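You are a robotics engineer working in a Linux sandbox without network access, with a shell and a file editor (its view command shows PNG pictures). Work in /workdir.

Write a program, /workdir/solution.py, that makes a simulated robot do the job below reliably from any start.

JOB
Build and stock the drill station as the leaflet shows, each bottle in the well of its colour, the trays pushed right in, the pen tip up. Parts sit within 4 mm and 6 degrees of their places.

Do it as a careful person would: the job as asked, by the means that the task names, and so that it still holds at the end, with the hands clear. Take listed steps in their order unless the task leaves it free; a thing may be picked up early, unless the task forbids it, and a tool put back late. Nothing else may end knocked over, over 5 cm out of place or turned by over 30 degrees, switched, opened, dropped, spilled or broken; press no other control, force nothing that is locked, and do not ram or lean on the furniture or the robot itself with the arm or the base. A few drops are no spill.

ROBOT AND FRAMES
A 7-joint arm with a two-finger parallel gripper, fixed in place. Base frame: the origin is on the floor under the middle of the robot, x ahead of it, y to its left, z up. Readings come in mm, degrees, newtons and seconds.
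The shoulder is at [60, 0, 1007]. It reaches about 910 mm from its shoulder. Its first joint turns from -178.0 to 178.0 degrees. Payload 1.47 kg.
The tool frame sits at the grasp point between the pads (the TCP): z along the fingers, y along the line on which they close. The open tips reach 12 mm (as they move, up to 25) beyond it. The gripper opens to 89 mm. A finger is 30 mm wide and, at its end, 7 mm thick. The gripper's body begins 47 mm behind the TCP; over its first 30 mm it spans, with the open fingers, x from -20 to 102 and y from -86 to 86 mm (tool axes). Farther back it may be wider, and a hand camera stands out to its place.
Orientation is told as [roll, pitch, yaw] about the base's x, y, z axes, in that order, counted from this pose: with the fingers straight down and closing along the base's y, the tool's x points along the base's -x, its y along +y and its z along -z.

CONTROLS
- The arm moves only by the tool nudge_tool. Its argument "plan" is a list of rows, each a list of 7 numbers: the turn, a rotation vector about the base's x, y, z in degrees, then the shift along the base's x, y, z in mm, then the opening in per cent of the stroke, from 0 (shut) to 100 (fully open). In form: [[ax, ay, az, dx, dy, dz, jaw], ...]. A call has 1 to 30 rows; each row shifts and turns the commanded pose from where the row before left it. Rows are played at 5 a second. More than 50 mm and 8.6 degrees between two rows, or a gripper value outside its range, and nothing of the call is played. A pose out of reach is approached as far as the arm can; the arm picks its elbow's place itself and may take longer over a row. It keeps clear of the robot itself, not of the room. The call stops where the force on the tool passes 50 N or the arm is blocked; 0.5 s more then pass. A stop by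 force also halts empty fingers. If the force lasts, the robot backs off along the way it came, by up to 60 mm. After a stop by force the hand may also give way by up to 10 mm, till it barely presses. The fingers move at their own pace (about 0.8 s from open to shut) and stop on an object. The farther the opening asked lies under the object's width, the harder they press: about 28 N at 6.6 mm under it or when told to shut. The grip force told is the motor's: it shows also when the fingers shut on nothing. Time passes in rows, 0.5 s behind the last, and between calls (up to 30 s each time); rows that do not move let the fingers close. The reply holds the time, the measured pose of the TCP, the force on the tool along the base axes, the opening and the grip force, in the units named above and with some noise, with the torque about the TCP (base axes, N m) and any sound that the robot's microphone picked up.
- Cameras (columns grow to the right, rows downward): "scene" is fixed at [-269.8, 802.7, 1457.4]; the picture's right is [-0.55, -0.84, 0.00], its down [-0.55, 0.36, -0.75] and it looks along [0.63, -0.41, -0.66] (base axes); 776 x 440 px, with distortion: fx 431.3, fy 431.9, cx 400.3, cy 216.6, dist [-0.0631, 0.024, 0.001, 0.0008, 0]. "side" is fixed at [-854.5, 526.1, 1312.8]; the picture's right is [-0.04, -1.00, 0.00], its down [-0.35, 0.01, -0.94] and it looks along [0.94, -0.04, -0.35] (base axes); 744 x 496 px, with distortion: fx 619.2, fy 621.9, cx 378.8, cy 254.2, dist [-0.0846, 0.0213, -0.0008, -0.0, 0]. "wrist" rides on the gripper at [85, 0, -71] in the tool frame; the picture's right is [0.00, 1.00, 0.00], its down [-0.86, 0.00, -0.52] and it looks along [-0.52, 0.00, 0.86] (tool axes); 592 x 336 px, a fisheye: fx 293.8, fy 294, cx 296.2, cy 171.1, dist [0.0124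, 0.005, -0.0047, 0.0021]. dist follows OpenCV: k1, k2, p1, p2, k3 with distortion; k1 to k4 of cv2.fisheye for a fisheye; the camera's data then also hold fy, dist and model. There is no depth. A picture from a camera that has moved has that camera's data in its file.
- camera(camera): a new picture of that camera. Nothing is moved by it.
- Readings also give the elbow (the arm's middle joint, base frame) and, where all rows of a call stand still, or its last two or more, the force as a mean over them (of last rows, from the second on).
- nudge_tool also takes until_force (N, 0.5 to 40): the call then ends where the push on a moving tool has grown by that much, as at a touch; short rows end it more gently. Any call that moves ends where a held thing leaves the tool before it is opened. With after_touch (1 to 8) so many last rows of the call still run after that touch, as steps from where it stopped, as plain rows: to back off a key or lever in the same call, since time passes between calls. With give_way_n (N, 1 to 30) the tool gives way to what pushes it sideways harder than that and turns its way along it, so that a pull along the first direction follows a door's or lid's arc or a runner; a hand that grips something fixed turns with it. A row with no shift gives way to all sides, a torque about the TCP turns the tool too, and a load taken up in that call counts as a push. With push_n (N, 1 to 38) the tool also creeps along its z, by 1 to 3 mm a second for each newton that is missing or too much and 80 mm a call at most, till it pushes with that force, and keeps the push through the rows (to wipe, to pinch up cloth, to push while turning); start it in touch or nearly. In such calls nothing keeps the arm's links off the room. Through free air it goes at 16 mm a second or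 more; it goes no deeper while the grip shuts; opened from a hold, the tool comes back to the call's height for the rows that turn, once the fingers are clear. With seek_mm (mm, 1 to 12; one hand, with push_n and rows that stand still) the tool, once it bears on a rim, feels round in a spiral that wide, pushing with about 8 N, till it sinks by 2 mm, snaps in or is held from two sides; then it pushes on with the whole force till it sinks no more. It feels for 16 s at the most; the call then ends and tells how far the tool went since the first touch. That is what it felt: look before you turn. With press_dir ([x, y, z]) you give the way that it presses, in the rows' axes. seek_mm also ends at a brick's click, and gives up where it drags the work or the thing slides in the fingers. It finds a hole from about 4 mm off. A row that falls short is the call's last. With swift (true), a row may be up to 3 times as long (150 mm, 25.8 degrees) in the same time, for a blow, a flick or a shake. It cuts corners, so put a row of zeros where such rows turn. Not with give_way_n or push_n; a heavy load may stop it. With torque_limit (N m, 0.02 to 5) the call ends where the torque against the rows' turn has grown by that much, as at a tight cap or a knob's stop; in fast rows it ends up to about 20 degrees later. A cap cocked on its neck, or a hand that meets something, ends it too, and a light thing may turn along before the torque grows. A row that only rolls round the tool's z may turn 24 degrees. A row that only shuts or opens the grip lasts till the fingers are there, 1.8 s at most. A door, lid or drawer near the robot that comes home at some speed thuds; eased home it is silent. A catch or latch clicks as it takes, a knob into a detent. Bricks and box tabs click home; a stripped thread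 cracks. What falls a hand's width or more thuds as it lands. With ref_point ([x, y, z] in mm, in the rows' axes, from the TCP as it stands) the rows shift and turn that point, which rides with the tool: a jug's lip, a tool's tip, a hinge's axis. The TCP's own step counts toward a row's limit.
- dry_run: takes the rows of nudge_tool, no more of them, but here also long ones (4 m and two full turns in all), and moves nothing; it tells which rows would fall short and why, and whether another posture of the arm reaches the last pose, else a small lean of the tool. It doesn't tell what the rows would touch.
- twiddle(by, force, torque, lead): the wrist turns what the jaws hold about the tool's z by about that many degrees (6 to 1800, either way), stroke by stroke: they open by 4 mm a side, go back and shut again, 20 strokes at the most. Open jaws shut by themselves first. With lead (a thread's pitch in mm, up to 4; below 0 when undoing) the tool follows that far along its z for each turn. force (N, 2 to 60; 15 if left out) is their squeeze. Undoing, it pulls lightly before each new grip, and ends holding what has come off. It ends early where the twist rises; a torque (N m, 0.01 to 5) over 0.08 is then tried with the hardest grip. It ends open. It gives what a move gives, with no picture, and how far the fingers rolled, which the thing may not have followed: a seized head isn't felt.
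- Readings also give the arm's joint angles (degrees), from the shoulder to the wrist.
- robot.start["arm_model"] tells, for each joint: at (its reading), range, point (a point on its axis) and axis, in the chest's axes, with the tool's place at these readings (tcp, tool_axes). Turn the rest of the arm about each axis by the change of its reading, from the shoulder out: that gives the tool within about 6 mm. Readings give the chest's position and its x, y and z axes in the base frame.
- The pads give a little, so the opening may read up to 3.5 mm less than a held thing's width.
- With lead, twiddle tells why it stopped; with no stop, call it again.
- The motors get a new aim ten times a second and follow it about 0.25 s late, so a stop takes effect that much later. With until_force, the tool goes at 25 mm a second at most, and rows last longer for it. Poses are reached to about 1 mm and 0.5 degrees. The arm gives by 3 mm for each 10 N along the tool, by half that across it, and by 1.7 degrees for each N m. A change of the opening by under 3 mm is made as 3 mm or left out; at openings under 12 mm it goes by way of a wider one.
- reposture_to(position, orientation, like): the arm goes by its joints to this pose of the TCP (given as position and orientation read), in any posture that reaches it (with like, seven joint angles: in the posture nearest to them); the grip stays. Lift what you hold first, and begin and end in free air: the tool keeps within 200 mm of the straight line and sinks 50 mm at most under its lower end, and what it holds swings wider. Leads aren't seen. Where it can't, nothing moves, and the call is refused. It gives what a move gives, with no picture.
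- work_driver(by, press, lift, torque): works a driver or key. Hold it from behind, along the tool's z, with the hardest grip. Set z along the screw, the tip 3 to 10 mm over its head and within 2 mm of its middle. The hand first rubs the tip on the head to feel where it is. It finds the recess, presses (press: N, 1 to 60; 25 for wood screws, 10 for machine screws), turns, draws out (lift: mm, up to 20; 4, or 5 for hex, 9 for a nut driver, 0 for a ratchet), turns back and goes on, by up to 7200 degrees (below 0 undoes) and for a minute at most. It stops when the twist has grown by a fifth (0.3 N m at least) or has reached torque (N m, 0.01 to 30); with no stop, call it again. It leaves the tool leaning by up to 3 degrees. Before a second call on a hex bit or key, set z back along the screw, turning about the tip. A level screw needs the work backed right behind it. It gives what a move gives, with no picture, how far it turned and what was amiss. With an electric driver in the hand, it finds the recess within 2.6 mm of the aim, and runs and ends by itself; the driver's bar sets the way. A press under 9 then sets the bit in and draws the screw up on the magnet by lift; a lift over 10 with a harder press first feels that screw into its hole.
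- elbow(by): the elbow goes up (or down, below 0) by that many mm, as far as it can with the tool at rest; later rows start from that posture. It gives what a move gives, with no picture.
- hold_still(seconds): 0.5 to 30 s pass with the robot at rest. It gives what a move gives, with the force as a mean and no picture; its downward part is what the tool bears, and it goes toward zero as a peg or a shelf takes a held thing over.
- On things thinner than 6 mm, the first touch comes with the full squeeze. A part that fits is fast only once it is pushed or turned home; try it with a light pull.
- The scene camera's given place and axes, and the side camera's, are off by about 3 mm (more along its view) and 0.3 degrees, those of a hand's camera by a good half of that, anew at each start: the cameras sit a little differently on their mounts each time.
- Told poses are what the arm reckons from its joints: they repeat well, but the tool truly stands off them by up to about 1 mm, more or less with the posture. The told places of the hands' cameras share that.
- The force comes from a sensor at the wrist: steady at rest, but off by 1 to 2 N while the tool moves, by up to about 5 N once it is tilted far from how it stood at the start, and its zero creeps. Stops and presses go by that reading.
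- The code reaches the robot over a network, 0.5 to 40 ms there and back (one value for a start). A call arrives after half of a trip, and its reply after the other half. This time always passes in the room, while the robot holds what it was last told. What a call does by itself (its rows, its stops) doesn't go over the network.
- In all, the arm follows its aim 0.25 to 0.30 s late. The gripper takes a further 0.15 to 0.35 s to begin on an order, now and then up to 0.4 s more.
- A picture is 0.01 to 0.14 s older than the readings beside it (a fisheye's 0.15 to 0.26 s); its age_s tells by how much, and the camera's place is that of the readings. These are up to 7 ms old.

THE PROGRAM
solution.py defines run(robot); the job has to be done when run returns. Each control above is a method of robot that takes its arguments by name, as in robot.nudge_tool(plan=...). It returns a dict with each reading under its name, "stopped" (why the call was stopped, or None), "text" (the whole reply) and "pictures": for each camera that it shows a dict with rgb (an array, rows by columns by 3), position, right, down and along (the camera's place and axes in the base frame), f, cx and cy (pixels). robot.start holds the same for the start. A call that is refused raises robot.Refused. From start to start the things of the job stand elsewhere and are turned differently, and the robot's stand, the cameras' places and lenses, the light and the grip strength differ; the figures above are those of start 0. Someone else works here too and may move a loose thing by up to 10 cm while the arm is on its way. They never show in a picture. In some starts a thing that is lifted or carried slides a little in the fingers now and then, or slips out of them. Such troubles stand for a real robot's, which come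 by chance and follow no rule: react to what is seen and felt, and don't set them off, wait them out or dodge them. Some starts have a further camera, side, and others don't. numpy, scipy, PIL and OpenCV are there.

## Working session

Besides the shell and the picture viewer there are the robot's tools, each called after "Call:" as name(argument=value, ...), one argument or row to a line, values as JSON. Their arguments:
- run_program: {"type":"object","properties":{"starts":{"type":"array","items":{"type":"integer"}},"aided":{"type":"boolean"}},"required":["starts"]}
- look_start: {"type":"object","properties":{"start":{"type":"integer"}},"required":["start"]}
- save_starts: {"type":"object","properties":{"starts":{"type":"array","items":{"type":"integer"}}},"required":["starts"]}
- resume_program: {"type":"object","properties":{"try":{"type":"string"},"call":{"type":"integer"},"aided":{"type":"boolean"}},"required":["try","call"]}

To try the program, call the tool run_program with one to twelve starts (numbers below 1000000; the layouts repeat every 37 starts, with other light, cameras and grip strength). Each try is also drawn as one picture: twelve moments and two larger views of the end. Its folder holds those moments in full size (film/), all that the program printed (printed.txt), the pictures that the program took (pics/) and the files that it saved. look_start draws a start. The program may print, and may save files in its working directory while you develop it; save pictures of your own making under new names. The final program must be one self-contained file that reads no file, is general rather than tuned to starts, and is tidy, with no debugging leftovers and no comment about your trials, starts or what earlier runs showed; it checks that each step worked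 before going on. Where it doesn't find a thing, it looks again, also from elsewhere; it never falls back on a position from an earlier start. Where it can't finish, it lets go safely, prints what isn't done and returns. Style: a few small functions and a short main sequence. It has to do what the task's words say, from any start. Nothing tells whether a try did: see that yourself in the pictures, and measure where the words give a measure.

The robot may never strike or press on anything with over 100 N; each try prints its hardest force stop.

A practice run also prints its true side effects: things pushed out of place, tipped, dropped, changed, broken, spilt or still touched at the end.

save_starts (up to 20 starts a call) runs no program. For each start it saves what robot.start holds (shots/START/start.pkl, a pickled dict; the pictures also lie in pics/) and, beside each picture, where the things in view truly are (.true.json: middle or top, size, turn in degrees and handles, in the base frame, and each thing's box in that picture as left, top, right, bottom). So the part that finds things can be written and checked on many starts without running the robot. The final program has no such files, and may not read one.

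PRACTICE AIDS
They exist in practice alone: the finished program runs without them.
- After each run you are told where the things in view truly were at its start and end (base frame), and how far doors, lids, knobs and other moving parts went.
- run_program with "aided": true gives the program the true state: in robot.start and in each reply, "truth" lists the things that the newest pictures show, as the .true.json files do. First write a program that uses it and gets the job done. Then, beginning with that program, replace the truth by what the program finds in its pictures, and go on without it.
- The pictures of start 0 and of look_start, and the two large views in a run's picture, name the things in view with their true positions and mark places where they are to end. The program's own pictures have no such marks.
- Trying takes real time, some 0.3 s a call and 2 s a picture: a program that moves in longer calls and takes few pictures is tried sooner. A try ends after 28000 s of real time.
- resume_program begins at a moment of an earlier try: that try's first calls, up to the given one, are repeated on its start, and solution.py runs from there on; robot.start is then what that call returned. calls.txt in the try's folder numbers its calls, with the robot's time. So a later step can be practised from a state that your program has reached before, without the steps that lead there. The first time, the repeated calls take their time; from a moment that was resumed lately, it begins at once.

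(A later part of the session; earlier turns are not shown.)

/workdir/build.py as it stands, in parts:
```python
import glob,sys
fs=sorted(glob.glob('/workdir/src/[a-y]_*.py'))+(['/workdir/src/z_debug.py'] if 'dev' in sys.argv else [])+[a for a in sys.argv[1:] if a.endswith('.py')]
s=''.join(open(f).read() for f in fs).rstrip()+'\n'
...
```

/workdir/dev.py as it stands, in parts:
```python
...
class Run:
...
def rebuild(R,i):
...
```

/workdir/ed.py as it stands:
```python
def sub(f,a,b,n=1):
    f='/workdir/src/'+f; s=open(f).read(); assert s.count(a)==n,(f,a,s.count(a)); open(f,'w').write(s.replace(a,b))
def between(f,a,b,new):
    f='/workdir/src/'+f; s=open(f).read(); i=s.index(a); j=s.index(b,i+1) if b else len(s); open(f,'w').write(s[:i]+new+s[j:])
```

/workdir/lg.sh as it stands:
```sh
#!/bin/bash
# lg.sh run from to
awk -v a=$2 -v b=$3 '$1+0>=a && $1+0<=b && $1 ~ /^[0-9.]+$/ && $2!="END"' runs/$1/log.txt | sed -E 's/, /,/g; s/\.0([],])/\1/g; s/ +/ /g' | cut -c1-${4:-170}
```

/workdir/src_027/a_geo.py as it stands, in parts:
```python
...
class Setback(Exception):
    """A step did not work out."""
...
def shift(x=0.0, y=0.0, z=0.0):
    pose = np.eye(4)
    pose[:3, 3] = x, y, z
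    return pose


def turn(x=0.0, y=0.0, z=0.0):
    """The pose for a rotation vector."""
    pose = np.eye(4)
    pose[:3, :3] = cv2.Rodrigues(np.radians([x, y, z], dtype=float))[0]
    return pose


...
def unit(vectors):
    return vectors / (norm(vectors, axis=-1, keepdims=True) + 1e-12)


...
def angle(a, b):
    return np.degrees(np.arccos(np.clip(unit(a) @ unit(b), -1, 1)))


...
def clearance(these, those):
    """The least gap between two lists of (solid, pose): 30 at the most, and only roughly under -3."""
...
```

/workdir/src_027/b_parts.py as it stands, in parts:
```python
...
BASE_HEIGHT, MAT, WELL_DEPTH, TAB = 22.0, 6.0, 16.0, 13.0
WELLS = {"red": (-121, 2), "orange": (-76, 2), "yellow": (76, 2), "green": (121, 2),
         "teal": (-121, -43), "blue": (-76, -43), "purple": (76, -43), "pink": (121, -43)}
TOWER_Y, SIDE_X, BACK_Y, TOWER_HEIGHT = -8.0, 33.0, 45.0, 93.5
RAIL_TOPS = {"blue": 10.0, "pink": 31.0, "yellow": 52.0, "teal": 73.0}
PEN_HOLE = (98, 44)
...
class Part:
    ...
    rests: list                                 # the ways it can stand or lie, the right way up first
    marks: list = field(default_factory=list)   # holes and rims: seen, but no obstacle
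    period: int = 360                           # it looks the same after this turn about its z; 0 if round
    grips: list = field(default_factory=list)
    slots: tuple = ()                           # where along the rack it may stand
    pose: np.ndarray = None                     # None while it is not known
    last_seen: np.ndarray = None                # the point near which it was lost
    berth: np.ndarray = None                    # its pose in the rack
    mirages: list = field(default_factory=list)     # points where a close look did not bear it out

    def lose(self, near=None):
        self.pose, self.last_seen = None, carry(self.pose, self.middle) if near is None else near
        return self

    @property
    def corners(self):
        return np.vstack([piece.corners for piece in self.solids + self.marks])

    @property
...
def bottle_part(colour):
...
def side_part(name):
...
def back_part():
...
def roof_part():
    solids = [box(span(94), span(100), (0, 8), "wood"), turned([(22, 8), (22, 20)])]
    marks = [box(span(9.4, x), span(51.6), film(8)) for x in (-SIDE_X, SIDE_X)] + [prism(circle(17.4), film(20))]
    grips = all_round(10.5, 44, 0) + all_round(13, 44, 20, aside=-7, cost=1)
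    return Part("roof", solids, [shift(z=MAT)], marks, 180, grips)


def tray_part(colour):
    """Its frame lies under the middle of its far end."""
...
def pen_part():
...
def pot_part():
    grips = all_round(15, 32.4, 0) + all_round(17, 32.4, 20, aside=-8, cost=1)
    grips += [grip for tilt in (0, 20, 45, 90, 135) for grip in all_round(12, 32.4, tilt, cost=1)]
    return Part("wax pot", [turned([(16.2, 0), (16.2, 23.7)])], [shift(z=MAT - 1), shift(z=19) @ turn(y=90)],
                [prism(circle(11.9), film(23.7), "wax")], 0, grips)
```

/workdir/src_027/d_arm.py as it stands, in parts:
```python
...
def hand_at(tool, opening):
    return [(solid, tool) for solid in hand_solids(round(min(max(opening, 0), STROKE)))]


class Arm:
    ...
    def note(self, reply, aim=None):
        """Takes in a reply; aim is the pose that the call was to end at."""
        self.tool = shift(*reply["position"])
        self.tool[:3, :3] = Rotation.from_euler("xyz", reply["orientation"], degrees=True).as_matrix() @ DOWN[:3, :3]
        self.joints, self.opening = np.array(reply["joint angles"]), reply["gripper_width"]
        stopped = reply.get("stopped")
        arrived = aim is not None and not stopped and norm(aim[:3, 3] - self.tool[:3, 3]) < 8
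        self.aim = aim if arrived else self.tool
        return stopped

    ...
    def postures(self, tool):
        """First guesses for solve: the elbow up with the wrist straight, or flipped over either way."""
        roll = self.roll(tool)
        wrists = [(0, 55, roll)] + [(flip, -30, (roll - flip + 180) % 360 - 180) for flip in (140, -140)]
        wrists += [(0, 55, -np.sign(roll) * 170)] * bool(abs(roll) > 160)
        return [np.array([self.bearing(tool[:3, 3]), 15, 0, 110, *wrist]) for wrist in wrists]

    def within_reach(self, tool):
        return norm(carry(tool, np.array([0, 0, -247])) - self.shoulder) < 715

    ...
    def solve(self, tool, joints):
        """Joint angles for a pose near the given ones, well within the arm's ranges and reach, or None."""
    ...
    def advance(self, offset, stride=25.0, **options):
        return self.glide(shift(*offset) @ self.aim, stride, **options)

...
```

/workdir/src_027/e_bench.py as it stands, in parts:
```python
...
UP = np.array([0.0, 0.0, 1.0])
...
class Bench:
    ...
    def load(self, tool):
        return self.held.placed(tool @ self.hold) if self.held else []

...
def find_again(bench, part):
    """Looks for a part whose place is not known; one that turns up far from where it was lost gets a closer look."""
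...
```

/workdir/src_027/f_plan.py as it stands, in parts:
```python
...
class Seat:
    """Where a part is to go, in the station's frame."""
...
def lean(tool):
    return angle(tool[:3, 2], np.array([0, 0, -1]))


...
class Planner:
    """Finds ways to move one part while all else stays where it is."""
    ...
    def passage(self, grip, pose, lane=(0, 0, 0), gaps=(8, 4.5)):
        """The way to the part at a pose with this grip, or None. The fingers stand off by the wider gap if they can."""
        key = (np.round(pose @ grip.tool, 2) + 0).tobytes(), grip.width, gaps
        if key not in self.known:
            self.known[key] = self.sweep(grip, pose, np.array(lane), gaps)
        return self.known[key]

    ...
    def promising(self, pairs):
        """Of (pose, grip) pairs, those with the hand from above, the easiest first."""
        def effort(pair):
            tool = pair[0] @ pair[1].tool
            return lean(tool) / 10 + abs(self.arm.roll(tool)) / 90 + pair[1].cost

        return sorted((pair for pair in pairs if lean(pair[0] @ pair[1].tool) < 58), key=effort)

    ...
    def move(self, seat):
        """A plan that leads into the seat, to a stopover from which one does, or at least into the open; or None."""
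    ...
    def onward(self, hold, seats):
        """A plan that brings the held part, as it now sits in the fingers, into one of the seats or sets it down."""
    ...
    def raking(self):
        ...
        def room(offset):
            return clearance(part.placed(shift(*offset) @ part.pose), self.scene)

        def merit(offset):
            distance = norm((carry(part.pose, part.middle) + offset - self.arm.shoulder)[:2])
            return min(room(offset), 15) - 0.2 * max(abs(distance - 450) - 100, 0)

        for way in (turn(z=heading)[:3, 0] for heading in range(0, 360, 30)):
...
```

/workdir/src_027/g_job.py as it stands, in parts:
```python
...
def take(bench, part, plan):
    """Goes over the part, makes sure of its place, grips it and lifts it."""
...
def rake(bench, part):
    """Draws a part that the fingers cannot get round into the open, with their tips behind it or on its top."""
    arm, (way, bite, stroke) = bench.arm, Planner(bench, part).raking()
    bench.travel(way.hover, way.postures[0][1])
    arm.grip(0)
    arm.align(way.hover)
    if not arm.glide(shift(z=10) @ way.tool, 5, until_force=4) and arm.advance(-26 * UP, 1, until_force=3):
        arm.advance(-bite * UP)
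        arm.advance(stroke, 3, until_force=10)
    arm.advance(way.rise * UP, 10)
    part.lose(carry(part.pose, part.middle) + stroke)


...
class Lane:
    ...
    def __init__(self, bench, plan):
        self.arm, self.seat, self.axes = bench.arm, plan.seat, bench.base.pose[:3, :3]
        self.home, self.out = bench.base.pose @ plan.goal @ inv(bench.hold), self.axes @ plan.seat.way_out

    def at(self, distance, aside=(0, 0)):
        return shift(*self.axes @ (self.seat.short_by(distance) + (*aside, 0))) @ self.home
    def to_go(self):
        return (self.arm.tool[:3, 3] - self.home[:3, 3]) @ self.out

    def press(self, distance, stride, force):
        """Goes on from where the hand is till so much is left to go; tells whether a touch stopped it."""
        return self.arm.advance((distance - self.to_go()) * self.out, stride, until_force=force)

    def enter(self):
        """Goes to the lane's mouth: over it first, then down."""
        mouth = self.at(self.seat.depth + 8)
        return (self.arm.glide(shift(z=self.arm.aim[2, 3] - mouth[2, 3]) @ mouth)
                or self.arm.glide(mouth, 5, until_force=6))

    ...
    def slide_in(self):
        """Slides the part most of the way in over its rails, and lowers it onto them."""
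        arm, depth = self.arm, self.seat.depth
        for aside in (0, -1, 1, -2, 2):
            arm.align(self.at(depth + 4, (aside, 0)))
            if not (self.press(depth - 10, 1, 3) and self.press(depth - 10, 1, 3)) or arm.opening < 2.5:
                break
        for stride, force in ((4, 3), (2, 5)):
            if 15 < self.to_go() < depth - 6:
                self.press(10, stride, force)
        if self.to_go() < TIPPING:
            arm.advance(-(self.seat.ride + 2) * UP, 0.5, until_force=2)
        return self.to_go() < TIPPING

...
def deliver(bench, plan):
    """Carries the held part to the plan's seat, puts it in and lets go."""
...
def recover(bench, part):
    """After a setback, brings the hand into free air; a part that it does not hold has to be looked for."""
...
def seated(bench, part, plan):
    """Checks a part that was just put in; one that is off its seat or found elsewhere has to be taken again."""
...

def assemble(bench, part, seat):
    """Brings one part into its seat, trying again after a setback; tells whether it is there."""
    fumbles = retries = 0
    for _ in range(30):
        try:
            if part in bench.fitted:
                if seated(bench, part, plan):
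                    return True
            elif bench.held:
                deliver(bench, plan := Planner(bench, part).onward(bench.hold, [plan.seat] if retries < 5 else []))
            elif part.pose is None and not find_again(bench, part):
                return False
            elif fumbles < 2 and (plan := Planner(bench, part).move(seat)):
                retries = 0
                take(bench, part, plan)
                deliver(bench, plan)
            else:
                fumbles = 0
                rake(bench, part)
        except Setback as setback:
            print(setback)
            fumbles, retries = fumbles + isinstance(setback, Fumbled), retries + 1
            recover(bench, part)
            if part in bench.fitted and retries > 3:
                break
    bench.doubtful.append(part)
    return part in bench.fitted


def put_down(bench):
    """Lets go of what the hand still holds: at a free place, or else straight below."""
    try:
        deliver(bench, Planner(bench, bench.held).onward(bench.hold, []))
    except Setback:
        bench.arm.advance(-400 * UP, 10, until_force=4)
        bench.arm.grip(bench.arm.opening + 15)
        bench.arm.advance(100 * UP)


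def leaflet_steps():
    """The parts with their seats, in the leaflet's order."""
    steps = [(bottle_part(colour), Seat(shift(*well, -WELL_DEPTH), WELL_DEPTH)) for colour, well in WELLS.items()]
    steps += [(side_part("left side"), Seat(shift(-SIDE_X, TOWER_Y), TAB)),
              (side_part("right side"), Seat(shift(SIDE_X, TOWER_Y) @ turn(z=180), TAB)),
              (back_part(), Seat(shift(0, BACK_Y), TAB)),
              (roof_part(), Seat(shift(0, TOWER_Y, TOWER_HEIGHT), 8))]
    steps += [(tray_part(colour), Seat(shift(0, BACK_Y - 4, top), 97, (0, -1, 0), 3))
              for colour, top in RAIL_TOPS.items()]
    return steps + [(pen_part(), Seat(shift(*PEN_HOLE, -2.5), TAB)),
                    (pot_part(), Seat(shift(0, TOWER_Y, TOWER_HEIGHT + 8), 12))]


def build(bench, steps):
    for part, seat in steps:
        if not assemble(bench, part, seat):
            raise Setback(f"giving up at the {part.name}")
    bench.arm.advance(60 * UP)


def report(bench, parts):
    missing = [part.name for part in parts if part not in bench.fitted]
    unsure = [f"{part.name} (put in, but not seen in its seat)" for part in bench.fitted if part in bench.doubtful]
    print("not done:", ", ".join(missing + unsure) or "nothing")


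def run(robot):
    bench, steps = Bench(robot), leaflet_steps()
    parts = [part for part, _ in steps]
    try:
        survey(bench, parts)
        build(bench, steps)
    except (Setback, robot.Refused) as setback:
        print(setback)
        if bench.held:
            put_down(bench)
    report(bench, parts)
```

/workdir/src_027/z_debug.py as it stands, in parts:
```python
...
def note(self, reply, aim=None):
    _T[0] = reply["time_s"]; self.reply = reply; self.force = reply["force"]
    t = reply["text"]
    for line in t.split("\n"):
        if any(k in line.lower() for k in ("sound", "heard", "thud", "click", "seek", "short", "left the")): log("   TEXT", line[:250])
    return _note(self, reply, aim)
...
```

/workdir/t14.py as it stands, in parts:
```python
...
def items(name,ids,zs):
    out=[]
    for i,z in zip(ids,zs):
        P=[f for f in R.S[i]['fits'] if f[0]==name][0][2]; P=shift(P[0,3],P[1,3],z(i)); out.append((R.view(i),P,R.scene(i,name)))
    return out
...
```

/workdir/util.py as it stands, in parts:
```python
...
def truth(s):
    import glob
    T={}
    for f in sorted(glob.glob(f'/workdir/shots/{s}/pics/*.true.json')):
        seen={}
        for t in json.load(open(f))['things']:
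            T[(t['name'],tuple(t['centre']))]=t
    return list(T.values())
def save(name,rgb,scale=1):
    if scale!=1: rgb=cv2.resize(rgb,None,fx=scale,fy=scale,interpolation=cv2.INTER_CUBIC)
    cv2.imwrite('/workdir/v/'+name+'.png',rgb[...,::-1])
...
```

```bash
cd /workdir && grep -n "SETBACK" runs/027_start39/log.txt; T=$(grep -m1 SETBACK runs/027_start39/log.txt | awk '{print int($1)}'); ./lg.sh 027_start39 $((T-5)) $((T+110)) 135 | grep -v "track_base"
```

```text
564: 724.5 SETBACK the blue tray has shifted in the fingers
587: 752.0 SETBACK the blue tray does not go in
605: 777.0 SETBACK the blue tray does not go in
625: 812.4 SETBACK the blue tray does not go in
683: 888.1 SETBACK the pink tray has shifted in the fingers
 723.7 glide [-0.1,-186.1,42.6] err [0,-0.1,0.9] [-0,0.3,-0] F [-0.2,0,0.1] w 14.1 J141,31 6 
 724.5 fit tried blue tray pic 72 score 0.53 d [0,-0.6,-0] [-0.1,-0,0]
 724.5 fit tried blue tray pic 72 score 0.63 d [0,-0.4,-1.2] [-1.2,-0,0]
 724.5 SETBACK the blue tray has shifted in the fingers
 728.4 glide [0.5,-190.1,168.9] err [-0.1,-0.1,1.7] [-0.1,0.3,-0] F [-0.1,0.2,-0.1] w 14.1 J146,27 
 728.4 ONWARD final [0,41,10] lean 15
 729.3 swing [0.2,-182.3,158.6] err [0.3,-0.5,-0.4] [-0.3,0,-0.1] F [-0.1,0.1,0.2] w 14.1 J[48,-34,-42,147,147,-49,28] dJ 2 
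 730.1 fit tried blue tray pic 73 score 0.55 d [0,0.3,-0.9] [-1,0,-0.2]
 731.8 glide [0.1,-182.6,158.5] err [0.1,-0.1,-0.5] [0.2,-0,-0.1] F [-0.1,0.1,0.2] w 14.1 J145,27 
 737.4 glide [-0.1,-182.7,39.2] err [-0,-0.2,0.2] [0.1,0.1,-0.1] F [0.1,0.1,0.2] w 14.1 J140,31 6 
 738.1 fit tried blue tray pic 74 score 0.61 d [0.3,-0.3,0.8] [1,-0,0]
 739.6 glide [-0.3,-178,38.8] err [-0,-0.1,-0.3] [0,-0,-0.2] F [0,0,-0.1] w 14.1 J142,29 
 742.7 glide [0.2,-167,39.4] err [0.5,-3.2,0.3] [0.3,-0,-0.2] F [0.2,0.2,2.1] w 14.1 J143,28 3 STOP 13
 744.0 glide [-0.7,-164.2,39.8] err [-0.9,-0.3,0.4] [-0.1,0.1,0] F [-0.5,0.1,1] w 14.1 J144,28 3 
 744.9 glide [0.1,-162.9,39.5] err [-0.1,-76.3,0.1] [0,0,0] F [0.1,0,1.5] w 14.1 J144,28 3 STOP 2
 749.0 glide [0.6,-122.6,39.6] err [0.4,-35.7,0.1] [-0.1,-0,0] F [0.2,0.1,1.9] w 14.1 J141,31 5 STOP 18
 749.0 INSERT slide_in False to go 45.7 took 11
 752.0 glide [0.6,-181.6,39.6] err [0.1,0.3,-0] [-0.2,-0,0.1] F [-0.1,0,0.1] w 14.1 J141,30 
 752.0 SETBACK the blue tray does not go in
 755.1 glide [0.6,-181.6,168.1] err [0.1,0.3,0.1] [-0.2,0.1,0] F [0,0.2,0] w 14.1 J146,27 
 755.1 ONWARD final [0,41,10] lean 15
 756.0 swing [-0.7,-182.1,158.9] err [-0.4,-0.2,-0.2] [0,-0,-0.1] F [0.1,-0.1,0.1] w 14.1 J[48,-36,-42,148,146,-49,28] dJ 2 
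 756.7 fit tried blue tray pic 75 score 0.49 d [0.2,0.1,-0.8] [-0.8,-0,0.1]
 756.7 fit tried blue tray pic 75 score 0.56 d [0.1,0.3,-0.1] [-1.1,-0,0]
 758.4 glide [-0.8,-182,158.9] err [-0.2,0.2,-0.3] [-0.1,-0.2,-0] F [0.1,0.2,0.1] w 14.1 J145,28 
 763.7 glide [-0.9,-182.5,39.1] err [-0.3,-0.3,-0.1] [-0.1,-0.2,-0] F [0,-0.1,0.2] w 14.1 J141,31 6 
 764.4 fit tried blue tray pic 76 score 0.55 d [-0.3,-0.1,1] [0.9,0,-0.1]
 766.0 glide [0.2,-177.9,39.2] err [0.4,-0.1,0] [0.1,-0,0.1] F [-0.3,-0.2,0.2] w 14.1 J142,29 
 768.3 glide [0.1,-170.9,39.5] err [0.3,-7.1,0.3] [0.4,-0,0.1] F [0.3,-0.1,1.1] w 14.1 J143,28 3 STOP 9
 770.4 glide [0.4,-164.4,39.7] err [0.3,-0.6,0.2] [-0.1,-0,0] F [-0.1,0,0.7] w 14.1 J143,27 3 
 772.0 glide [-0.1,-149.5,39.5] err [-0.2,-63.2,0] [0,0,0] F [0.2,-0.4,1.4] w 14.1 J144,27 3 STOP 5
 774.5 glide [-0,-132.1,39.5] err [0,-45.3,0] [0,0,0] F [0.4,-0.1,2] w 14.1 J142,29 5 STOP 10
 774.5 INSERT slide_in False to go 55.3 took 10
 777.0 glide [-0.2,-182.9,39.5] err [-0.2,-1.1,-0] [-0.2,-0,0.1] F [0.1,0.2,0] w 14.1 J141,29 
 777.0 SETBACK the blue tray does not go in
 780.1 glide [0.2,-182.9,168.4] err [0.2,-1.1,0.4] [-0.2,0.1,0] F [0,0.1,-0.1] w 14.1 J146,26 
 780.1 ONWARD final [0,41,10] lean 15
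 781.0 swing [-0.2,-181.7,159.3] err [-0,0.1,0.1] [0.1,-0,0.1] F [0.1,-0.1,0.1] w 14.1 J[48,-36,-42,147,146,-49,27] dJ 2 
 781.8 fit tried blue tray pic 77 score 0.55 d [0.1,0.4,-0.7] [-0.7,-0,0.1]
 783.4 glide [-0.5,-183.1,159.2] err [-0.2,-0.7,0] [0.1,-0.3,-0.2] F [0,0,0] w 14.1 J146,27 
 788.9 glide [-0.5,-182.7,39.1] err [-0.1,-0.3,0] [-0,-0.3,-0.2] F [0,0.1,0] w 14.1 J141,31 6 
 789.6 fit tried blue tray pic 78 score 0.56 d [-0,-0.2,0.7] [0.7,0,-0]
 791.1 glide [-0.4,-178.6,38.9] err [0,-0.6,-0.2] [0.1,-0,0.1] F [-0.1,0.1,-0.1] w 14.1 J142,28 
 795.5 glide [-0.3,-170.9,39.2] err [0,-6.5,0.1] [0.3,-0,0.1] F [0.1,0,1] w 14.1 J143,28 3 STOP 8
 797.7 glide [0.2,-162.9,39.9] err [0.5,1.1,0.7] [-0.3,0.2,0.1] F [-0.3,0.2,2.3] w 14.1 J144,26 3 STOP 7
 798.5 glide [-1.4,-179.4,38.9] err [0,-1.5,-0.2] [-0.4,-0.1,-0.2] F [-0.2,0,0.3] w 14.1 J143,28 
 803.9 glide [-0.8,-165.4,39.3] err [0.6,-2.1,0.2] [0.2,0.1,-0.1] F [0.1,0.2,1.2] w 14.1 J144,27 3 STOP 14
 804.8 glide [-1.1,-164.1,39.7] err [-0.3,-0.2,0.4] [-0.1,-0,0] F [0.1,0,1.1] w 14.1 J144,27 3 
 806.4 glide [-0.9,-149.2,39.5] err [-0.2,-62.4,0.2] [0.1,0.1,0] F [0.4,-0.1,1.4] w 14.1 J145,26 3 STOP 5
 809.4 glide [-0.6,-126.3,39.5] err [0.3,-39.4,0] [-0.1,-0.1,-0.1] F [0.5,-0.3,1.2] w 14.1 J142,29 5 STOP 13
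 809.4 INSERT slide_in False to go 49.4 took 20
 812.4 glide [-0.5,-181.7,39] err [0.1,0.3,-0.5] [-0.2,-0,0.1] F [0.1,0.3,0] w 14.1 J142,29 
 812.4 SETBACK the blue tray does not go in
 815.5 glide [-0.7,-182.2,168.2] err [-0.1,-0.2,-0.3] [-0.2,-0,0.1] F [0.1,0,0] w 14.1 J147,26 
 815.5 ONWARD final [0,41,10] lean 15
 816.4 swing [-0.5,-182.2,158.2] err [-0.1,-0.2,-0.9] [-0.1,0,-0.1] F [0.1,0.1,0] w 14.1 J[48,-35,-42,147,147,-49,27] dJ 2 
 817.1 fit tried blue tray pic 79 score 0.57 d [-0.1,0.4,-0.4] [-0.5,0,-0]
 817.1 fit tried blue tray pic 79 score 0.60 d [-0,-0.5,0.5] [0.1,0,-0]
 818.6 glide [-0.3,-182.5,159] err [-0.1,0,-0.1] [0.1,-0.1,0.1] F [0,0,-0.1] w 14.1 J146,27 
 824.2 glide [-0.3,-182.9,39.5] err [0,-0.4,0.5] [0.1,-0.1,0.2] F [0,0.2,0.1] w 14.1 J142,30 6 
 824.9 fit tried blue tray pic 80 score 0.57 d [0.1,-0.5,0.2] [0.8,-0,0]
 826.4 glide [-0.5,-177.7,39.9] err [-0.1,0.1,0.2] [0.1,0.1,0.1] F [0,0.1,-0.2] w 14.1 J143,28 
 829.7 glide [-0,-163.5,39.5] err [0.4,0.4,-0.2] [0.2,0,0] F [0.1,0.2,0.4] w 14.1 J144,26 3 
```

```bash
cd /workdir && cat > t61.py <<'E'
import pickle,sys,glob,numpy as np
for d in sorted(glob.glob('runs/'+sys.argv[1])):
    T=pickle.load(open(d+'/truth.pkl','rb')); last=None; out=[]; fin={}
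    for i,t in enumerate(T):
        for x in t:
            if x['name']=='station base':
                c=np.array(x['centre'],float); y=x['yaw']
                if last is not None and np.abs(c-last).max()>0.7: out.append((i,(c-last).round(1).tolist()))
                last=c
            if 'tray' in x['name']: fin[x['name']]=x
    R=np.radians(y); M=np.array([[np.cos(R),np.sin(R)],[-np.sin(R),np.cos(R)]])
    print(d[5:],out,[ (M@(np.array(x['centre'][:2])-last[:2])).round(1).tolist() for x in fin.values()])
E
python t61.py '02[67]_*'
```

```text
026_start1 [] [[-0.7, -19.0], [-0.7, -18.0], [-0.7, -18.0], [-0.7, -18.0]]
026_start11 [] [[0.7, -17.7], [0.7, -17.7], [-0.0, -18.4], [-0.7, -19.1]]
026_start18 [] [[0.7, -20.0], [0.9, -18.6], [0.1, -19.2], [0.9, -18.6]]
026_start25 [] [[-0.2, -18.4], [1.2, -18.6], [2.0, -17.9], [0.6, -17.8]]
026_start27 [] [[-0.2, -19.4], [-0.4, -18.0], [-1.8, -18.3], [-1.6, -19.7]]
026_start29 [] [[1.2, -16.9], [0.5, -17.7], [0.5, -17.7], [0.5, -17.7]]
026_start31 [] [[-0.7, -19.1], [-0.0, -18.4], [-0.0, -18.4], [-0.0, -18.4]]
026_start32 [] [[-1.3, -18.3], [0.1, -18.4], [-1.3, -18.3], [-0.5, -17.7]]
026_start33 [] [[-0.0, -17.8], [1.4, -18.0], [1.4, -18.0], [1.4, -18.0]]
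026_start35 [] [[1.0, -17.7], [-1.1, -18.4], [-1.1, -17.0], [-1.1, -17.0]]
026_start4 [] [[0.9, -16.9], [0.2, -17.7], [0.2, -17.7], [1.0, -18.4]]
026_start6 [] [[-0.0, -18.0], [1.0, -17.0], [-0.0, -17.0], [-0.0, -17.0]]
027_start37 [] [[-0.3, -19.8], [1.3, -17.2], [-0.8, -17.7], [-0.1, -17.0]]
027_start39 [] [[-0.0, -19.0], [-1.0, -17.0], [-0.0, -17.0], [-0.0, -17.0]]
027_start40 [] [[-0.6, -17.0], [0.1, -16.3], [0.8, -17.0], [0.1, -17.7]]
027_start42 [] [[-1.1, -18.4], [-1.1, -18.4], [-1.1, -18.4], [-1.1, -17.0]]
027_start44 [] [[1.2, -16.9], [-0.9, -17.8], [-0.2, -17.0], [-0.1, -18.4]]
027_start45 [] [[-0.7, -17.7], [-0.7, -17.7], [1.4, -18.4], [-0.7, -17.7]]
027_start46 [] [[1.4, -20.0], [1.2, -18.0], [0.2, -18.1], [0.2, -18.1]]
027_start47 [] [[1.0, -17.8], [0.4, -18.6], [1.8, -18.4], [1.0, -17.8]]
027_start49 [] [[1.4, -18.4], [1.4, -18.4], [1.4, -18.4], [1.4, -18.4]]
027_start50 [] [[-0.7, -17.7], [0.7, -19.1], [-0.0, -18.4], [0.7, -19.1]]
027_start51 [] [[-0.3, -17.0], [0.4, -17.7], [1.1, -18.4], [0.4, -19.1]]
027_start52 [(19, [2.0, -3.0, 0.0])] [[-0.0, -18.4], [-0.0, -17.0], [0.7, -17.7], [-0.0, -18.4]]
```

```bash
cd /workdir && ./lg.sh 027_start52 150 240 150
```

```text
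 151.0 swing [200,15.3,193.1] err [] [] F [-0.1,0.1,0] w 28.4 J[28,19,2,96,-1,58,81] dJ 3 
 152.0 swing [160.1,24.5,193.6] err [] [] F [-0.2,0.1,-0.3] w 28.4 J[34,19,0,96,-0,58,86] dJ 1 
 153.0 swing [120.1,31.5,193.4] err [] [] F [-0.2,0.2,0.1] w 28.4 J[37,19,1,96,-0,58,91] dJ 2 
 154.0 swing [80.7,35.6,193.4] err [] [] F [-0.3,0,-0.2] w 28.4 J[40,19,2,96,-1,58,97] dJ 3 
 155.0 swing [39.5,36.5,193.3] err [] [] F [0,0.3,-0.1] w 28.4 J[46,19,0,96,-0,58,102] dJ 1 
 156.0 swing [-0.1,34.4,193.2] err [] [] F [-0.1,0.2,-0.2] w 28.4 J[48,19,1,96,-1,58,107] dJ 2 
 157.0 swing [-40.3,31.1,193.3] err [] [] F [-0.2,0.3,-0.2] w 28.4 J[51,19,2,96,-1,58,112] dJ 3 
 158.0 swing [-80.3,23.7,193] err [] [] F [-0.1,0,-0.2] w 28.4 J[54,19,4,96,-2,58,118] dJ 4 
 159.6 swing [-78.6,14.2,161.1] err [] [] F [0.1,0.3,-0.3] w 28.4 J[57,21,1,97,-0,58,117] dJ 1 
 160.6 swing [-76,2.3,129.3] err [0,0.3,0.6] [-0.1,0,-0] F [0.1,0.1,-0.1] w 28.4 J[57,24,1,98,-0,58,117] dJ 1 
 162.9 fit tried orange bottle pic 16 score 0.81 d [0.5,0.2,-0.1] [-0.1,-0.3,0]
 162.9 fit track_base base pic 16 score 0.96 d [0.1,-0.2,-0] [-0,-0,-0]
 163.9 glide [-76.2,1,128.4] err [-0.3,-0.6,-0.3] [-0.1,-0.3,0] F [0,0,0] w 28.4 J0,117 
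 166.8 glide [-75.9,1.7,68.4] err [0,0,-0.4] [0.1,0,0] F [-0.2,0.1,-0.1] w 28.4 J0,117 6 
 167.6 fit tried orange bottle pic 17 score 0.81 d [-0,-0.1,-0] [0,0,0]
 167.6 fit track_base base pic 17 score 0.96 d [-0.1,0.1,0] [-0,0,0.1]
 168.6 glide [-75.9,2.1,63.8] err [0,0.4,-0.1] [0.2,0.1,-0.1] F [0.1,0.4,0] w 28.4 J0,117 
 171.3 glide [-75.9,1.8,55.7] err [-0.1,0,-0.8] [0.2,0,-0.1] F [0,0.3,0] w 28.4 J0,117 3 
 175.0 glide [-75.8,2.1,45.1] err [0.1,0.3,2.4] [0.2,0,-0.1] F [-0.4,-0.1,0.6] w 28.4 J0,117 5 STOP 14
 175.0 INSERT lower_in True to go 0.2 took 7
 176.2 grip 38.6 -> 38.0 0.0 F [0,0.2,0.1]
 177.6 glide [-75.6,1.6,69.7] err [0.1,-0.4,-0.4] [0,0,0] F [0,0,-0.2] w 38.0 J0,117 
 178.7 glide [-75.9,2,128.7] err [-0.1,-0.1,-0.4] [0,0,0] F [-0.2,0.1,-0.4] w 38.0 J0,117 
 179.5 fit track_base base pic 18 score 0.94 d [0.2,-0.1,-0.1] [-0,-0,-0.1]
 179.5 fit misfit orange bottle pic 18 score 0.94 d [-0,0.7,0.6] [-0.1,0.1,-0]
 179.5 MISFIT orange bottle 0.22 [-76.1,2.6,-15.4]
 179.5 PLAN none yellow bottle
 179.5 RAKE yellow bottle [-490.6,112.6,7.8] -1.5 [38.6,-10.6,-0]
 209.9 swing [-490.5,113.3,91.5] err [0.1,0.7,-0.3] [-0,-0.1,-0.2] F [-0.4,0.1,0.1] w 38.0 J[84,68,-1,51,-3,17,5] dJ 1 
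 211.5 grip 0 -> 0.0 21.3 F [-0.4,0.3,0.2]
 212.2 glide [-491.4,112.6,91.8] err [-0.8,-0,-0] [0,-0.1,-0.1] F [-0.4,0.3,0.1] w 0.0 J-2,4 
 217.3 glide [-490.8,112,18.4] err [-0.2,-0.6,0.6] [0,-0.1,-0.1] F [-0.3,0.2,0.1] w 0.0 J-3,5 4 
 221.2 glide [-491.1,112.8,5.7] err [-0.5,0.3,13.9] [0,-0.1,-0.1] F [-0.2,0.6,1.1] w 0.0 J-3,5 3 STOP 17
 222.0 glide [-490.3,111.8,6.2] err [0.8,-1,-1] [0,0,0] F [-0.1,0.2,0] w 0.0 J-3,5 
 225.4 glide [-455.4,100.7,10.1] err [-2.9,-1.5,2.9] [0.1,0.2,0.1] F [-3.9,5.5,3] w 0.0 J-3,3 10 
 227.9 glide [-452.3,101,90.5] err [0.2,-1.2,-0.7] [0,0,0] F [-0.2,0.3,0.4] w 0.0 J-4,3 
 229.8 swing [-404.9,45.1,181.4] err [-0.1,-0.3,-0.1] [0.1,-0.1,-0.1] F [-0.5,0.3,-0.1] w 0.0 J[81,52,2,48,-2,65,-42] dJ 2 
 231.6 grip 89.0 -> 88.7 0.1 F [-0.3,0.2,-0.1]
 234.6 swing [-325,15.9,180.7] err [0.1,-0.1,0.3] [-0.2,-0.1,0] F [-0.3,0.2,0] w 88.7 J[78,23,0,106,4,16,29] dJ 1 
 237.8 swing [-346.5,60.3,176.1] err [0.6,-0.2,-0.5] [0,-0.2,-0.1] F [-0.3,0.2,0.1] w 88.7 J[78,52,-2,47,2,71,112] dJ 2 
 238.6 search yellow bottle 3 ([-387.9,89.3,-7.7],'yaw -183 tilt 90.0 score 0.71')
 238.6 PLAN none yellow bottle
 238.6 RAKE yellow bottle [-420.7,94.1,37.5] 1.2 [5,-19.4,-0]
```

```bash
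cd /workdir && ls runs/027_start52/pics | head -30 | tr '\n' ' '; python - <<'E'
from PIL import Image
import glob
fs=sorted(glob.glob('/workdir/runs/027_start52/pics/*wrist.png'))
print(len(fs))
sel=[fs[i] for i in (5,6,20,21,35,36)]
s=Image.new('RGB',(592*3,336*2))
for i,f in enumerate(sel): s.paste(Image.open(f).convert('RGB').resize((592,336)),(592*(i%3),336*(i//3)))
s.save('/workdir/a.png')
E
grep -l RAKE runs/02[1-7]_*/log.txt | while read f; do echo $f $(grep -c RAKE $f) $(grep RAKE $f | head -2 | cut -c1-90); done
```

```text
000_scene.json 000_scene.png 000_side.json 000_side.png 000_wrist.json 000_wrist.png 005_wrist.json 005_wrist.png 008_wrist.json 008_wrist.png 012_wrist.json 012_wrist.png 015_wrist.json 015_wrist.png 020_wrist.json 020_wrist.png 023_wrist.json 023_wrist.png 028_wrist.json 028_wrist.png 031_wrist.json 031_wrist.png 035_wrist.json 035_wrist.png 041_wrist.json 041_wrist.png 050_wrist.json 050_wrist.png 069_wrist.json 069_wrist.png 168
runs/022_start28/log.txt 2 1050.2 RAKE yellow tray [103.4, -88.0, 4.2] -1.5 [-15.3, -12.9, 0.0] 1155.6 RAKE yellow tray [164.3, -132.9, 4.2] -1.5 [-19.7, -3.5, 0.0]
runs/022_start4/log.txt 6 967.0 RAKE yellow tray [86.9, -60.6, 115.8] 1.2 [12.7, 4.0, 0.0] 1026.9 RAKE yellow tray [33.7, -76.3, 70.3] 1.2 [26.0, -5.7, 0.0]
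runs/023_start15/log.txt 3 151.4 RAKE yellow bottle [-488.0, 112.3, 7.5] -1.5 [38.6, -10.7, -0.0] 206.1 RAKE yellow bottle [-419.7, 95.3, 37.5] 1.2 [5.0, -19.4, -0.0]
runs/023_start17/log.txt 1 640.2 RAKE roof [221.3, 104.0, 4.2] -1.5 [28.8, -116.5, -0.0]
runs/023_start4/log.txt 16 943.1 RAKE pink tray [34.6, -112.7, 16.2] 1.2 [4.9, -4.5, -0.0] 1038.7 RAKE pink tray [62.2, -112.1, 4.2] -1.5 [95.5, 29.7, -0.0]
runs/026_start25/log.txt 1 803.8 RAKE back [222.8, 6.1, 26.5] 1.2 [-13.7, -37.6, 0.0]
runs/027_start52/log.txt 6 179.5 RAKE yellow bottle [-490.6, 112.6, 7.8] -1.5 [38.6, -10.6, -0.0] 238.6 RAKE yellow bottle [-420.7, 94.1, 37.5] 1.2 [5.0, -19.4, -0.0]
```

View /workdir/a.png

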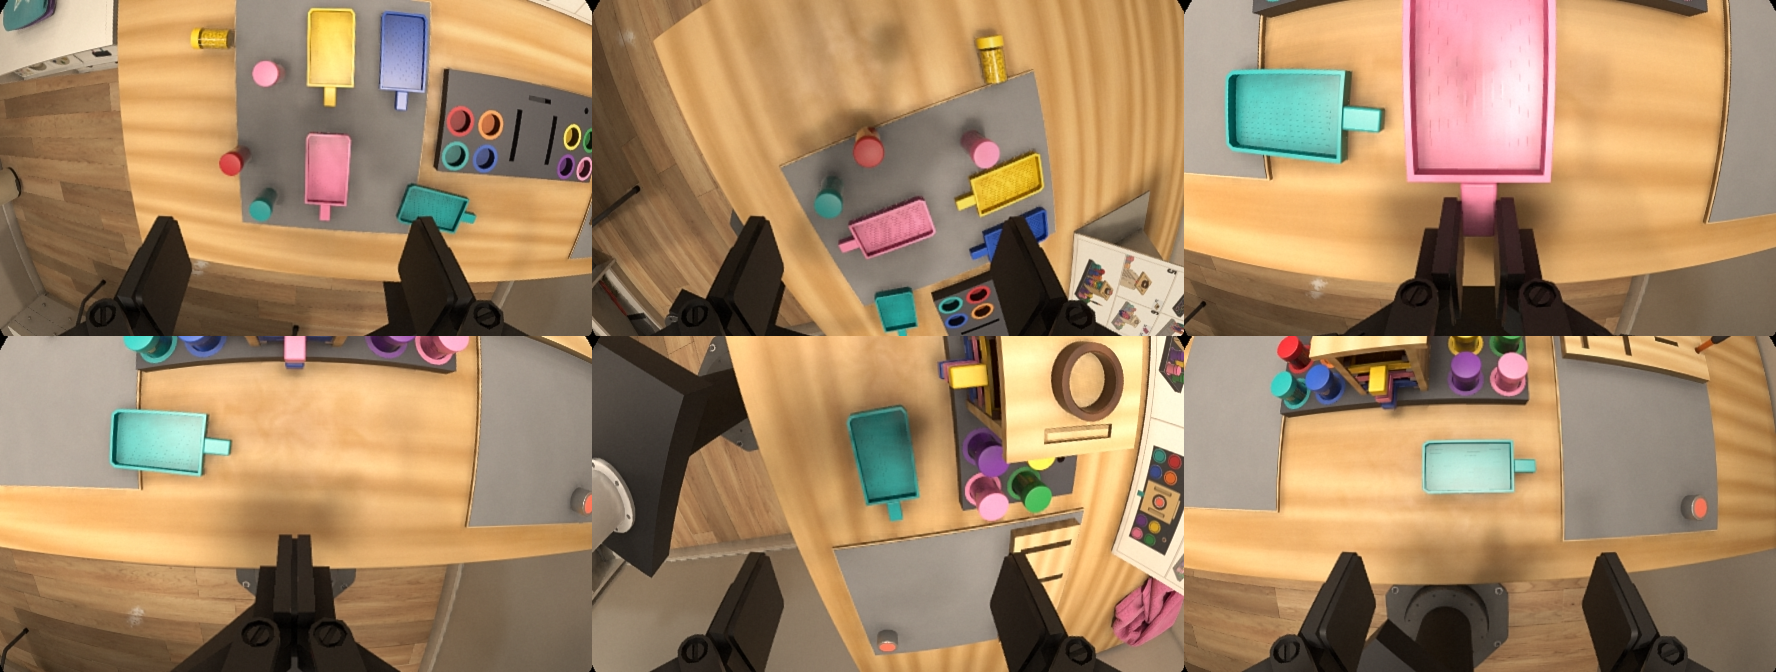

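```bash
cd /workdir && sed -n 30,80p dev.py; cat > t62.py <<'E'
from dev import *
import time
R=Run('027_start52')
bench,steps=rebuild(R,18)[:2] if isinstance(rebuild(R,18),tuple) else (rebuild(R,18),None)
E
```

```text
        s.files=sorted(glob.glob(s.d+'/pics/*_wrist.png'),key=lambda f:int(f.split('/')[-1].split('_')[0]))
        s.files=s.files[len(s.files)-len(s.S):]
        s.parts={p.name:p for p in [p for p,_ in leaflet_steps()]+[base_part(),rack_part(),leaflet_part()]}
    def view(s,i):
        st=s.S[i]; c=dict(st['cam']); c['rgb']=cv2.imread(s.files[i])[...,::-1].copy()
        v=View(c,hand_at(st['tool'],st['opening'])[:6]); k=s.S[max(i,min(5,len(s.S)-1))]; v.correct(k['mount'],k['balance']); return v
    def scene(s,i,*without):
        st=s.S[i]; return [x for n,P in st['poses'].items() if P is not None and n not in without and n!=st['held'] for x in s.parts[n].placed(P)]
    def show(s,i,sc=2,crop=None,only=None):
        st=s.S[i]; return overlay(s.view(i),[(s.parts[n],P) for n,g,P,x in st['fits'] if not only or only in n],sc,s.scene(i,*[f[0] for f in st['fits']]),crop)
class _R:
    def __init__(s,k): s.start=load(k)
def rebuild(R,i):
    "a Bench as it stood at picture i of a run"
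    import re
    bench=Bench(_R(int(re.search(r'start(\d+)',R.d)[1])%37)); st=R.S[i]; steps=leaflet_steps(); N={p.name:p for p,_ in steps}
    N.update(base=bench.base,rack=bench.rack,leaflet=leaflet_part())
    for n,P in st['poses'].items(): N[n].pose=P
    bench.things=[N[n] for n in st['poses']]; bench.mount,bench.balance=st['mount'],st['balance']
    return bench,N,{p.name:s for p,s in steps}
```

```bash
cd /workdir && cat > t62.py <<'E'
from dev import *
import time
R=Run('027_start52')
bench,N,SE=rebuild(R,18)
p=N['yellow bottle']; print((inv(bench.base.pose)@p.pose).round(2), bench.arm.shoulder, pickle.load(open(R.d+'/start.pkl','rb'))['chest position'])
def tell():
    pl=Planner(bench,p); out=[]
    for _,g in pl.promising([(p.pose,g) for g in p.grips]):
        tool=p.pose@g.tool
        if not bench.arm.within_reach(tool): continue
        c=[round(clearance(hand_at(tool,g.width+9),[o]),1) for o in pl.obstacles]
        j=[bench.arm.solve(tool,q) is not None for q in bench.arm.postures(tool)]
        if any(j): out.append((round(lean(tool)),g.width,min(c),j,pl.passage(g,p.pose) is not None))
    print(*out,sep='\n')
tell()
N['pink bottle'].pose=None; N['teal bottle'].pose=None
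print('without'); tell()
E
python t62.py
```

```text
[[ 0.0000e+00 -1.2000e-01 -9.9000e-01 -4.1445e+02]
 [ 0.0000e+00 -9.9000e-01  1.2000e-01  9.1430e+01]
 [-1.0000e+00 -0.0000e+00  0.0000e+00 -7.7100e+00]
 [ 0.0000e+00  0.0000e+00  0.0000e+00  1.0000e+00]] [ 6.0000e+01 -1.0000e-01  1.0071e+03] [0.1, -0.2, 1007.1]
(36, 28.6, np.float64(-6.7), [True, False, False], False)
(42, 28.6, np.float64(-6.9), [True, False, False], False)
(36, 28.6, np.float64(-14.1), [True, False, False], False)
(45, 28.6, np.float64(-7.9), [True, False, False], False)
(48, 28.6, np.float64(-4.2), [True, False, False], False)
(48, 28.6, np.float64(-9.4), [True, False, False], False)
(42, 28.6, np.float64(-6.9), [True, False, False], False)
(48, 28.6, np.float64(-18.0), [True, False, False], False)
(48, 28.6, np.float64(-18.1), [True, False, False], False)
(57, 28.6, np.float64(-13.2), [True, True, True], False)
(57, 28.6, np.float64(-17.9), [True, True, True], False)
(45, 50.7, np.float64(-1.4), [True, False, False], False)
(45, 50.7, np.float64(-1.4), [True, False, False], False)
(45, 50.7, np.float64(-1.4), [True, False, False], False)
(45, 50.7, np.float64(-12.0), [True, False, False], False)
(45, 50.7, np.float64(-7.8), [True, False, False], False)
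(45, 50.7, np.float64(-3.6), [True, False, False], False)
without
(36, 28.6, np.float64(-6.7), [True, False, False], False)
(42, 28.6, np.float64(-2.0), [True, False, False], False)
(36, 28.6, np.float64(-6.7), [True, False, False], False)
(45, 28.6, np.float64(-7.9), [True, False, False], False)
(48, 28.6, np.float64(-4.2), [True, False, False], False)
(48, 28.6, np.float64(-7.3), [True, False, False], False)
(42, 28.6, np.float64(-6.9), [True, False, False], False)
(48, 28.6, np.float64(-9.9), [True, False, False], False)
(48, 28.6, np.float64(-4.2), [True, False, False], False)
(57, 28.6, np.float64(-6.5), [True, True, True], False)
(57, 28.6, np.float64(-13.1), [True, True, True], False)
(45, 50.7, np.float64(7.7), [True, False, False], True)
(45, 50.7, np.float64(3.5), [True, False, False], True)
(45, 50.7, np.float64(-0.8), [True, False, False], False)
(45, 50.7, np.float64(-12.0), [True, False, False], False)
(45, 50.7, np.float64(-7.8), [True, False, False], False)
(45, 50.7, np.float64(-3.6), [True, False, False], False)
```

```bash
cd /workdir && python - <<'E'
from ed import *
between('g_job.py','def assemble(bench, part, seat):','def put_down','''def assemble(bench, part, seat, may_wait):
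    """Brings one part into its seat, trying again after a setback; tells whether it is there.

    A part that may wait is left alone if it is hemmed in.
    """
    fumbles = retries = 0
    for _ in range(30):
        try:
            if part in bench.fitted:
                if seated(bench, part, plan):
                    return True
            elif bench.held:
                deliver(bench, plan := Planner(bench, part).onward(bench.hold, [plan.seat] if retries < 5 else []))
            elif part.pose is None and not find_again(bench, part):
                return False
            elif fumbles < 2 and (plan := Planner(bench, part).move(seat)):
                retries = 0
                take(bench, part, plan)
                deliver(bench, plan)
            elif may_wait:
                return False
            else:
                fumbles = 0
                rake(bench, part)
        except Setback as setback:
            print(setback)
            fumbles, retries = fumbles + isinstance(setback, Fumbled), retries + 1
            recover(bench, part)
            if part in bench.fitted and retries > 3:
                break
    if part not in bench.fitted:
        raise Setback(f"giving up at the {part.name}")
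    bench.doubtful.append(part)
    return True


''')
between('g_job.py','def leaflet_steps():','def report','''def leaflet_steps():
    """The leaflet's steps in their order, each a list of parts with their seats."""
    bottles = [(bottle_part(colour), Seat(shift(*well, -WELL_DEPTH), WELL_DEPTH)) for colour, well in WELLS.items()]
    sides = [(side_part("left side"), Seat(shift(-SIDE_X, TOWER_Y), TAB)),
             (side_part("right side"), Seat(shift(SIDE_X, TOWER_Y) @ turn(z=180), TAB))]
    back = back_part(), Seat(shift(0, BACK_Y), TAB)
    roof = roof_part(), Seat(shift(0, TOWER_Y, TOWER_HEIGHT), 8)
    trays = [(tray_part(colour), Seat(shift(0, BACK_Y - 4, top), 97, (0, -1, 0), 3))
             for colour, top in RAIL_TOPS.items()]
    pen = pen_part(), Seat(shift(*PEN_HOLE, -2.5), TAB)
    pot = pot_part(), Seat(shift(0, TOWER_Y, TOWER_HEIGHT + 8), 12)
    return [bottles, sides] + [[single] for single in (back, roof, *trays, pen, pot)]


def build(bench, steps):
    """Does the steps in order. Within one, a part that is hemmed in or not found waits for the others."""
    for step in steps:
        waiting = [(part, seat) for part, seat in step if not assemble(bench, part, seat, may_wait=len(step) > 1)]
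        for part, seat in waiting:
            if not assemble(bench, part, seat, may_wait=False):
                raise Setback(f"giving up at the {part.name}")
    bench.arm.advance(60 * UP)


''')
sub('g_job.py','''    parts = [part for part, _ in steps]''','''    parts = [part for step in steps for part, _ in step]''')
# rake: light force, and another way next time
sub('g_job.py','''        arm.advance(stroke, 3, until_force=10)
''','''        if arm.advance(stroke, 2, until_force=2.5 if bite < 0 else 5):
            part.snags.append(unit(stroke))
''')
sub('b_parts.py','''    mirages: list = field(default_factory=list)     # points where a close look did not bear it out
''','''    mirages: list = field(default_factory=list)     # points where a close look did not bear it out
    snags: list = field(default_factory=list)       # directions in which it stuck when it was drawn along
''')
sub('f_plan.py','''            return min(room(offset), 15) - 0.2 * max(abs(distance - 450) - 100, 0)
''','''            stuck = sum(angle(offset, snag) < 40 for snag in part.snags)
            return min(room(offset), 15) - 0.2 * max(abs(distance - 450) - 100, 0) - 5 * stuck
''')
# trays give way
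sub('d_arm.py','''        self.joints, self.opening = np.array(reply["joint angles"]), reply["gripper_width"]
''','''        self.joints, self.force = np.array(reply["joint angles"]), np.array(reply["force"])
        self.opening = reply["gripper_width"]
''')
sub('g_job.py','''        self.home, self.out = bench.base.pose @ plan.goal @ inv(bench.hold), self.axes @ plan.seat.way_out
''','''        self.home, self.out = bench.base.pose @ plan.goal @ inv(bench.hold), self.axes @ plan.seat.way_out
        self.idle = self.arm.force      # what the sensor reads while the hand touches nothing
''')
sub('g_job.py','''    def enter(self):''','''    def ease(self):
        """Gives way a little to what pushes the part across the lane."""
        push = self.arm.force - self.idle
        across = push - (push @ self.out) * self.out
        if norm(across) > 0.8:
            self.arm.advance(unit(across))

    def enter(self):''')
sub('g_job.py','''        for stride, force in ((4, 3), (2, 5)):
            if 15 < self.to_go() < depth - 6:
                self.press(10, stride, force)
''','''        for stride, force in ((4, 3), (2, 3), (2, 4), (2, 5), (2, 5)):
            if 15 < self.to_go() < depth - 6 and self.press(10, stride, force):
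                self.ease()
''')
s=open('src/z_debug.py').read().replace('self.reply = reply; self.force = reply["force"]','self.reply = reply'); open('src/z_debug.py','w').write(s)
for f in ('dev.py','t8.py'):
    s=open(f).read().replace('leaflet_steps()','sum(leaflet_steps(),[])'); open(f,'w').write(s)
E
grep -l "leaflet_steps()" *.py; cat resume.py; python build.py dev; grep -n "def raking" -A27 src/f_plan.py
```

```text
dev.py
r.py
resume.py
solution.py
t24.py
t29.py
t8.py
x1.py
x3.py
"""resume.py RUN PIC [body.py]: writes r.py which restores the bench as at that picture; prints the call number."""
import sys,pickle,base64,re,zlib
from util import load
d,pic=sys.argv[1],int(sys.argv[2]); S=pickle.load(open(f'runs/{d}/states.pkl','rb')); pic%=len(S); st=dict(S[pic])
calls=[l.split() for l in open(f'runs/{d}/calls.txt')]; n=[int(c[0]) for c in calls if c[-1]=='camera'][pic]
s0=pickle.load(open(f'runs/{d}/start.pkl','rb')) if __import__('os').path.exists(f'runs/{d}/start.pkl') else load(int(d.split('start')[1])%37)
for name,g,P,sc in st['fits']:
    if sc>.42 and name!=st['held']: st['poses'][name]=P
st.update(fits=None,cam=None,model={k:s0[k] for k in('arm_model','chest position')})
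body=open(sys.argv[3]).read() if len(sys.argv)>3 else 'def body(bench, steps):\n    build(bench, [s for s in steps if s[0] not in bench.fitted])\n'
open('r.py','w').write(f'''
import base64, zlib
{body}
def _run(robot):
    st = pickle.loads(zlib.decompress(base64.b64decode({base64.b64encode(zlib.compress(pickle.dumps(st)))!r})))
    robot.start.update(st["model"])
    bench, steps = Bench(robot), leaflet_steps()
    bench.things += [p for p, _ in steps] + [bench.rack, leaflet_part()]
    for t in bench.things:
        t.pose = st["poses"].get(t.name)
        if t.name == st["held"]: bench.held, bench.hold, bench.arm.jaw = t, st["hold"], 0
    if not bench.held: bench.arm.jaw = bench.arm.opening
    bench.mount, bench.balance = st["mount"], st["balance"]
    bench.fitted = [p for p, seat in steps if p.pose is not None and p is not bench.held and norm((p.pose - bench.base.pose @ seat.pose)[:3, 3]) < 8]
    body(bench, steps)
''')
print('resume at call',n,'held',st['held'],st['why'])
1813 lines
177:    def raking(self):
178-        """The passage, bite and stroke by which the shut fingers best draw the part into the open and within reach."""
179-        part, choices = self.part, []
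180-        if part.pose is part.berth:
181-            raise Setback(f"the fingers cannot get at the {part.name}")
182-
183-        def room(offset):
184-            return clearance(part.placed(shift(*offset) @ part.pose), self.scene)
185-
186-        def merit(offset):
187-            distance = norm((carry(part.pose, part.middle) + offset - self.arm.shoulder)[:2])
188-            stuck = sum(angle(offset, snag) < 40 for snag in part.snags)
189-            return min(room(offset), 15) - 0.2 * max(abs(distance - 450) - 100, 0) - 5 * stuck
190-
191-        for way in (turn(z=heading)[:3, 0] for heading in range(0, 360, 30)):
192-            if merit(20 * way) > merit(0 * way) - 1:
193-                for tool, bite, longest in self.rakes(way):
194-                    passage = self.passage(Grip(inv(part.pose) @ tool, 0), part.pose, gaps=(0, 0))
195-                    for stroke in np.linspace(0, longest * way, 7)[1:] if passage else ():
196-                        hand = hand_at(shift(*stroke) @ tool, 0)
197-                        if min(room(stroke), clearance(hand, self.scene)) < min(room(0 * way) - 1, 3):
198-                            break
199-                        choices.append((merit(stroke) - bite - passage.postures[0][0] / 10, passage, bite, stroke))
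200-        if not choices:
201-            raise Setback(f"the fingers cannot get at the {part.name}")
202-        return max(choices, key=first_of)[1:]
203-
204-
```

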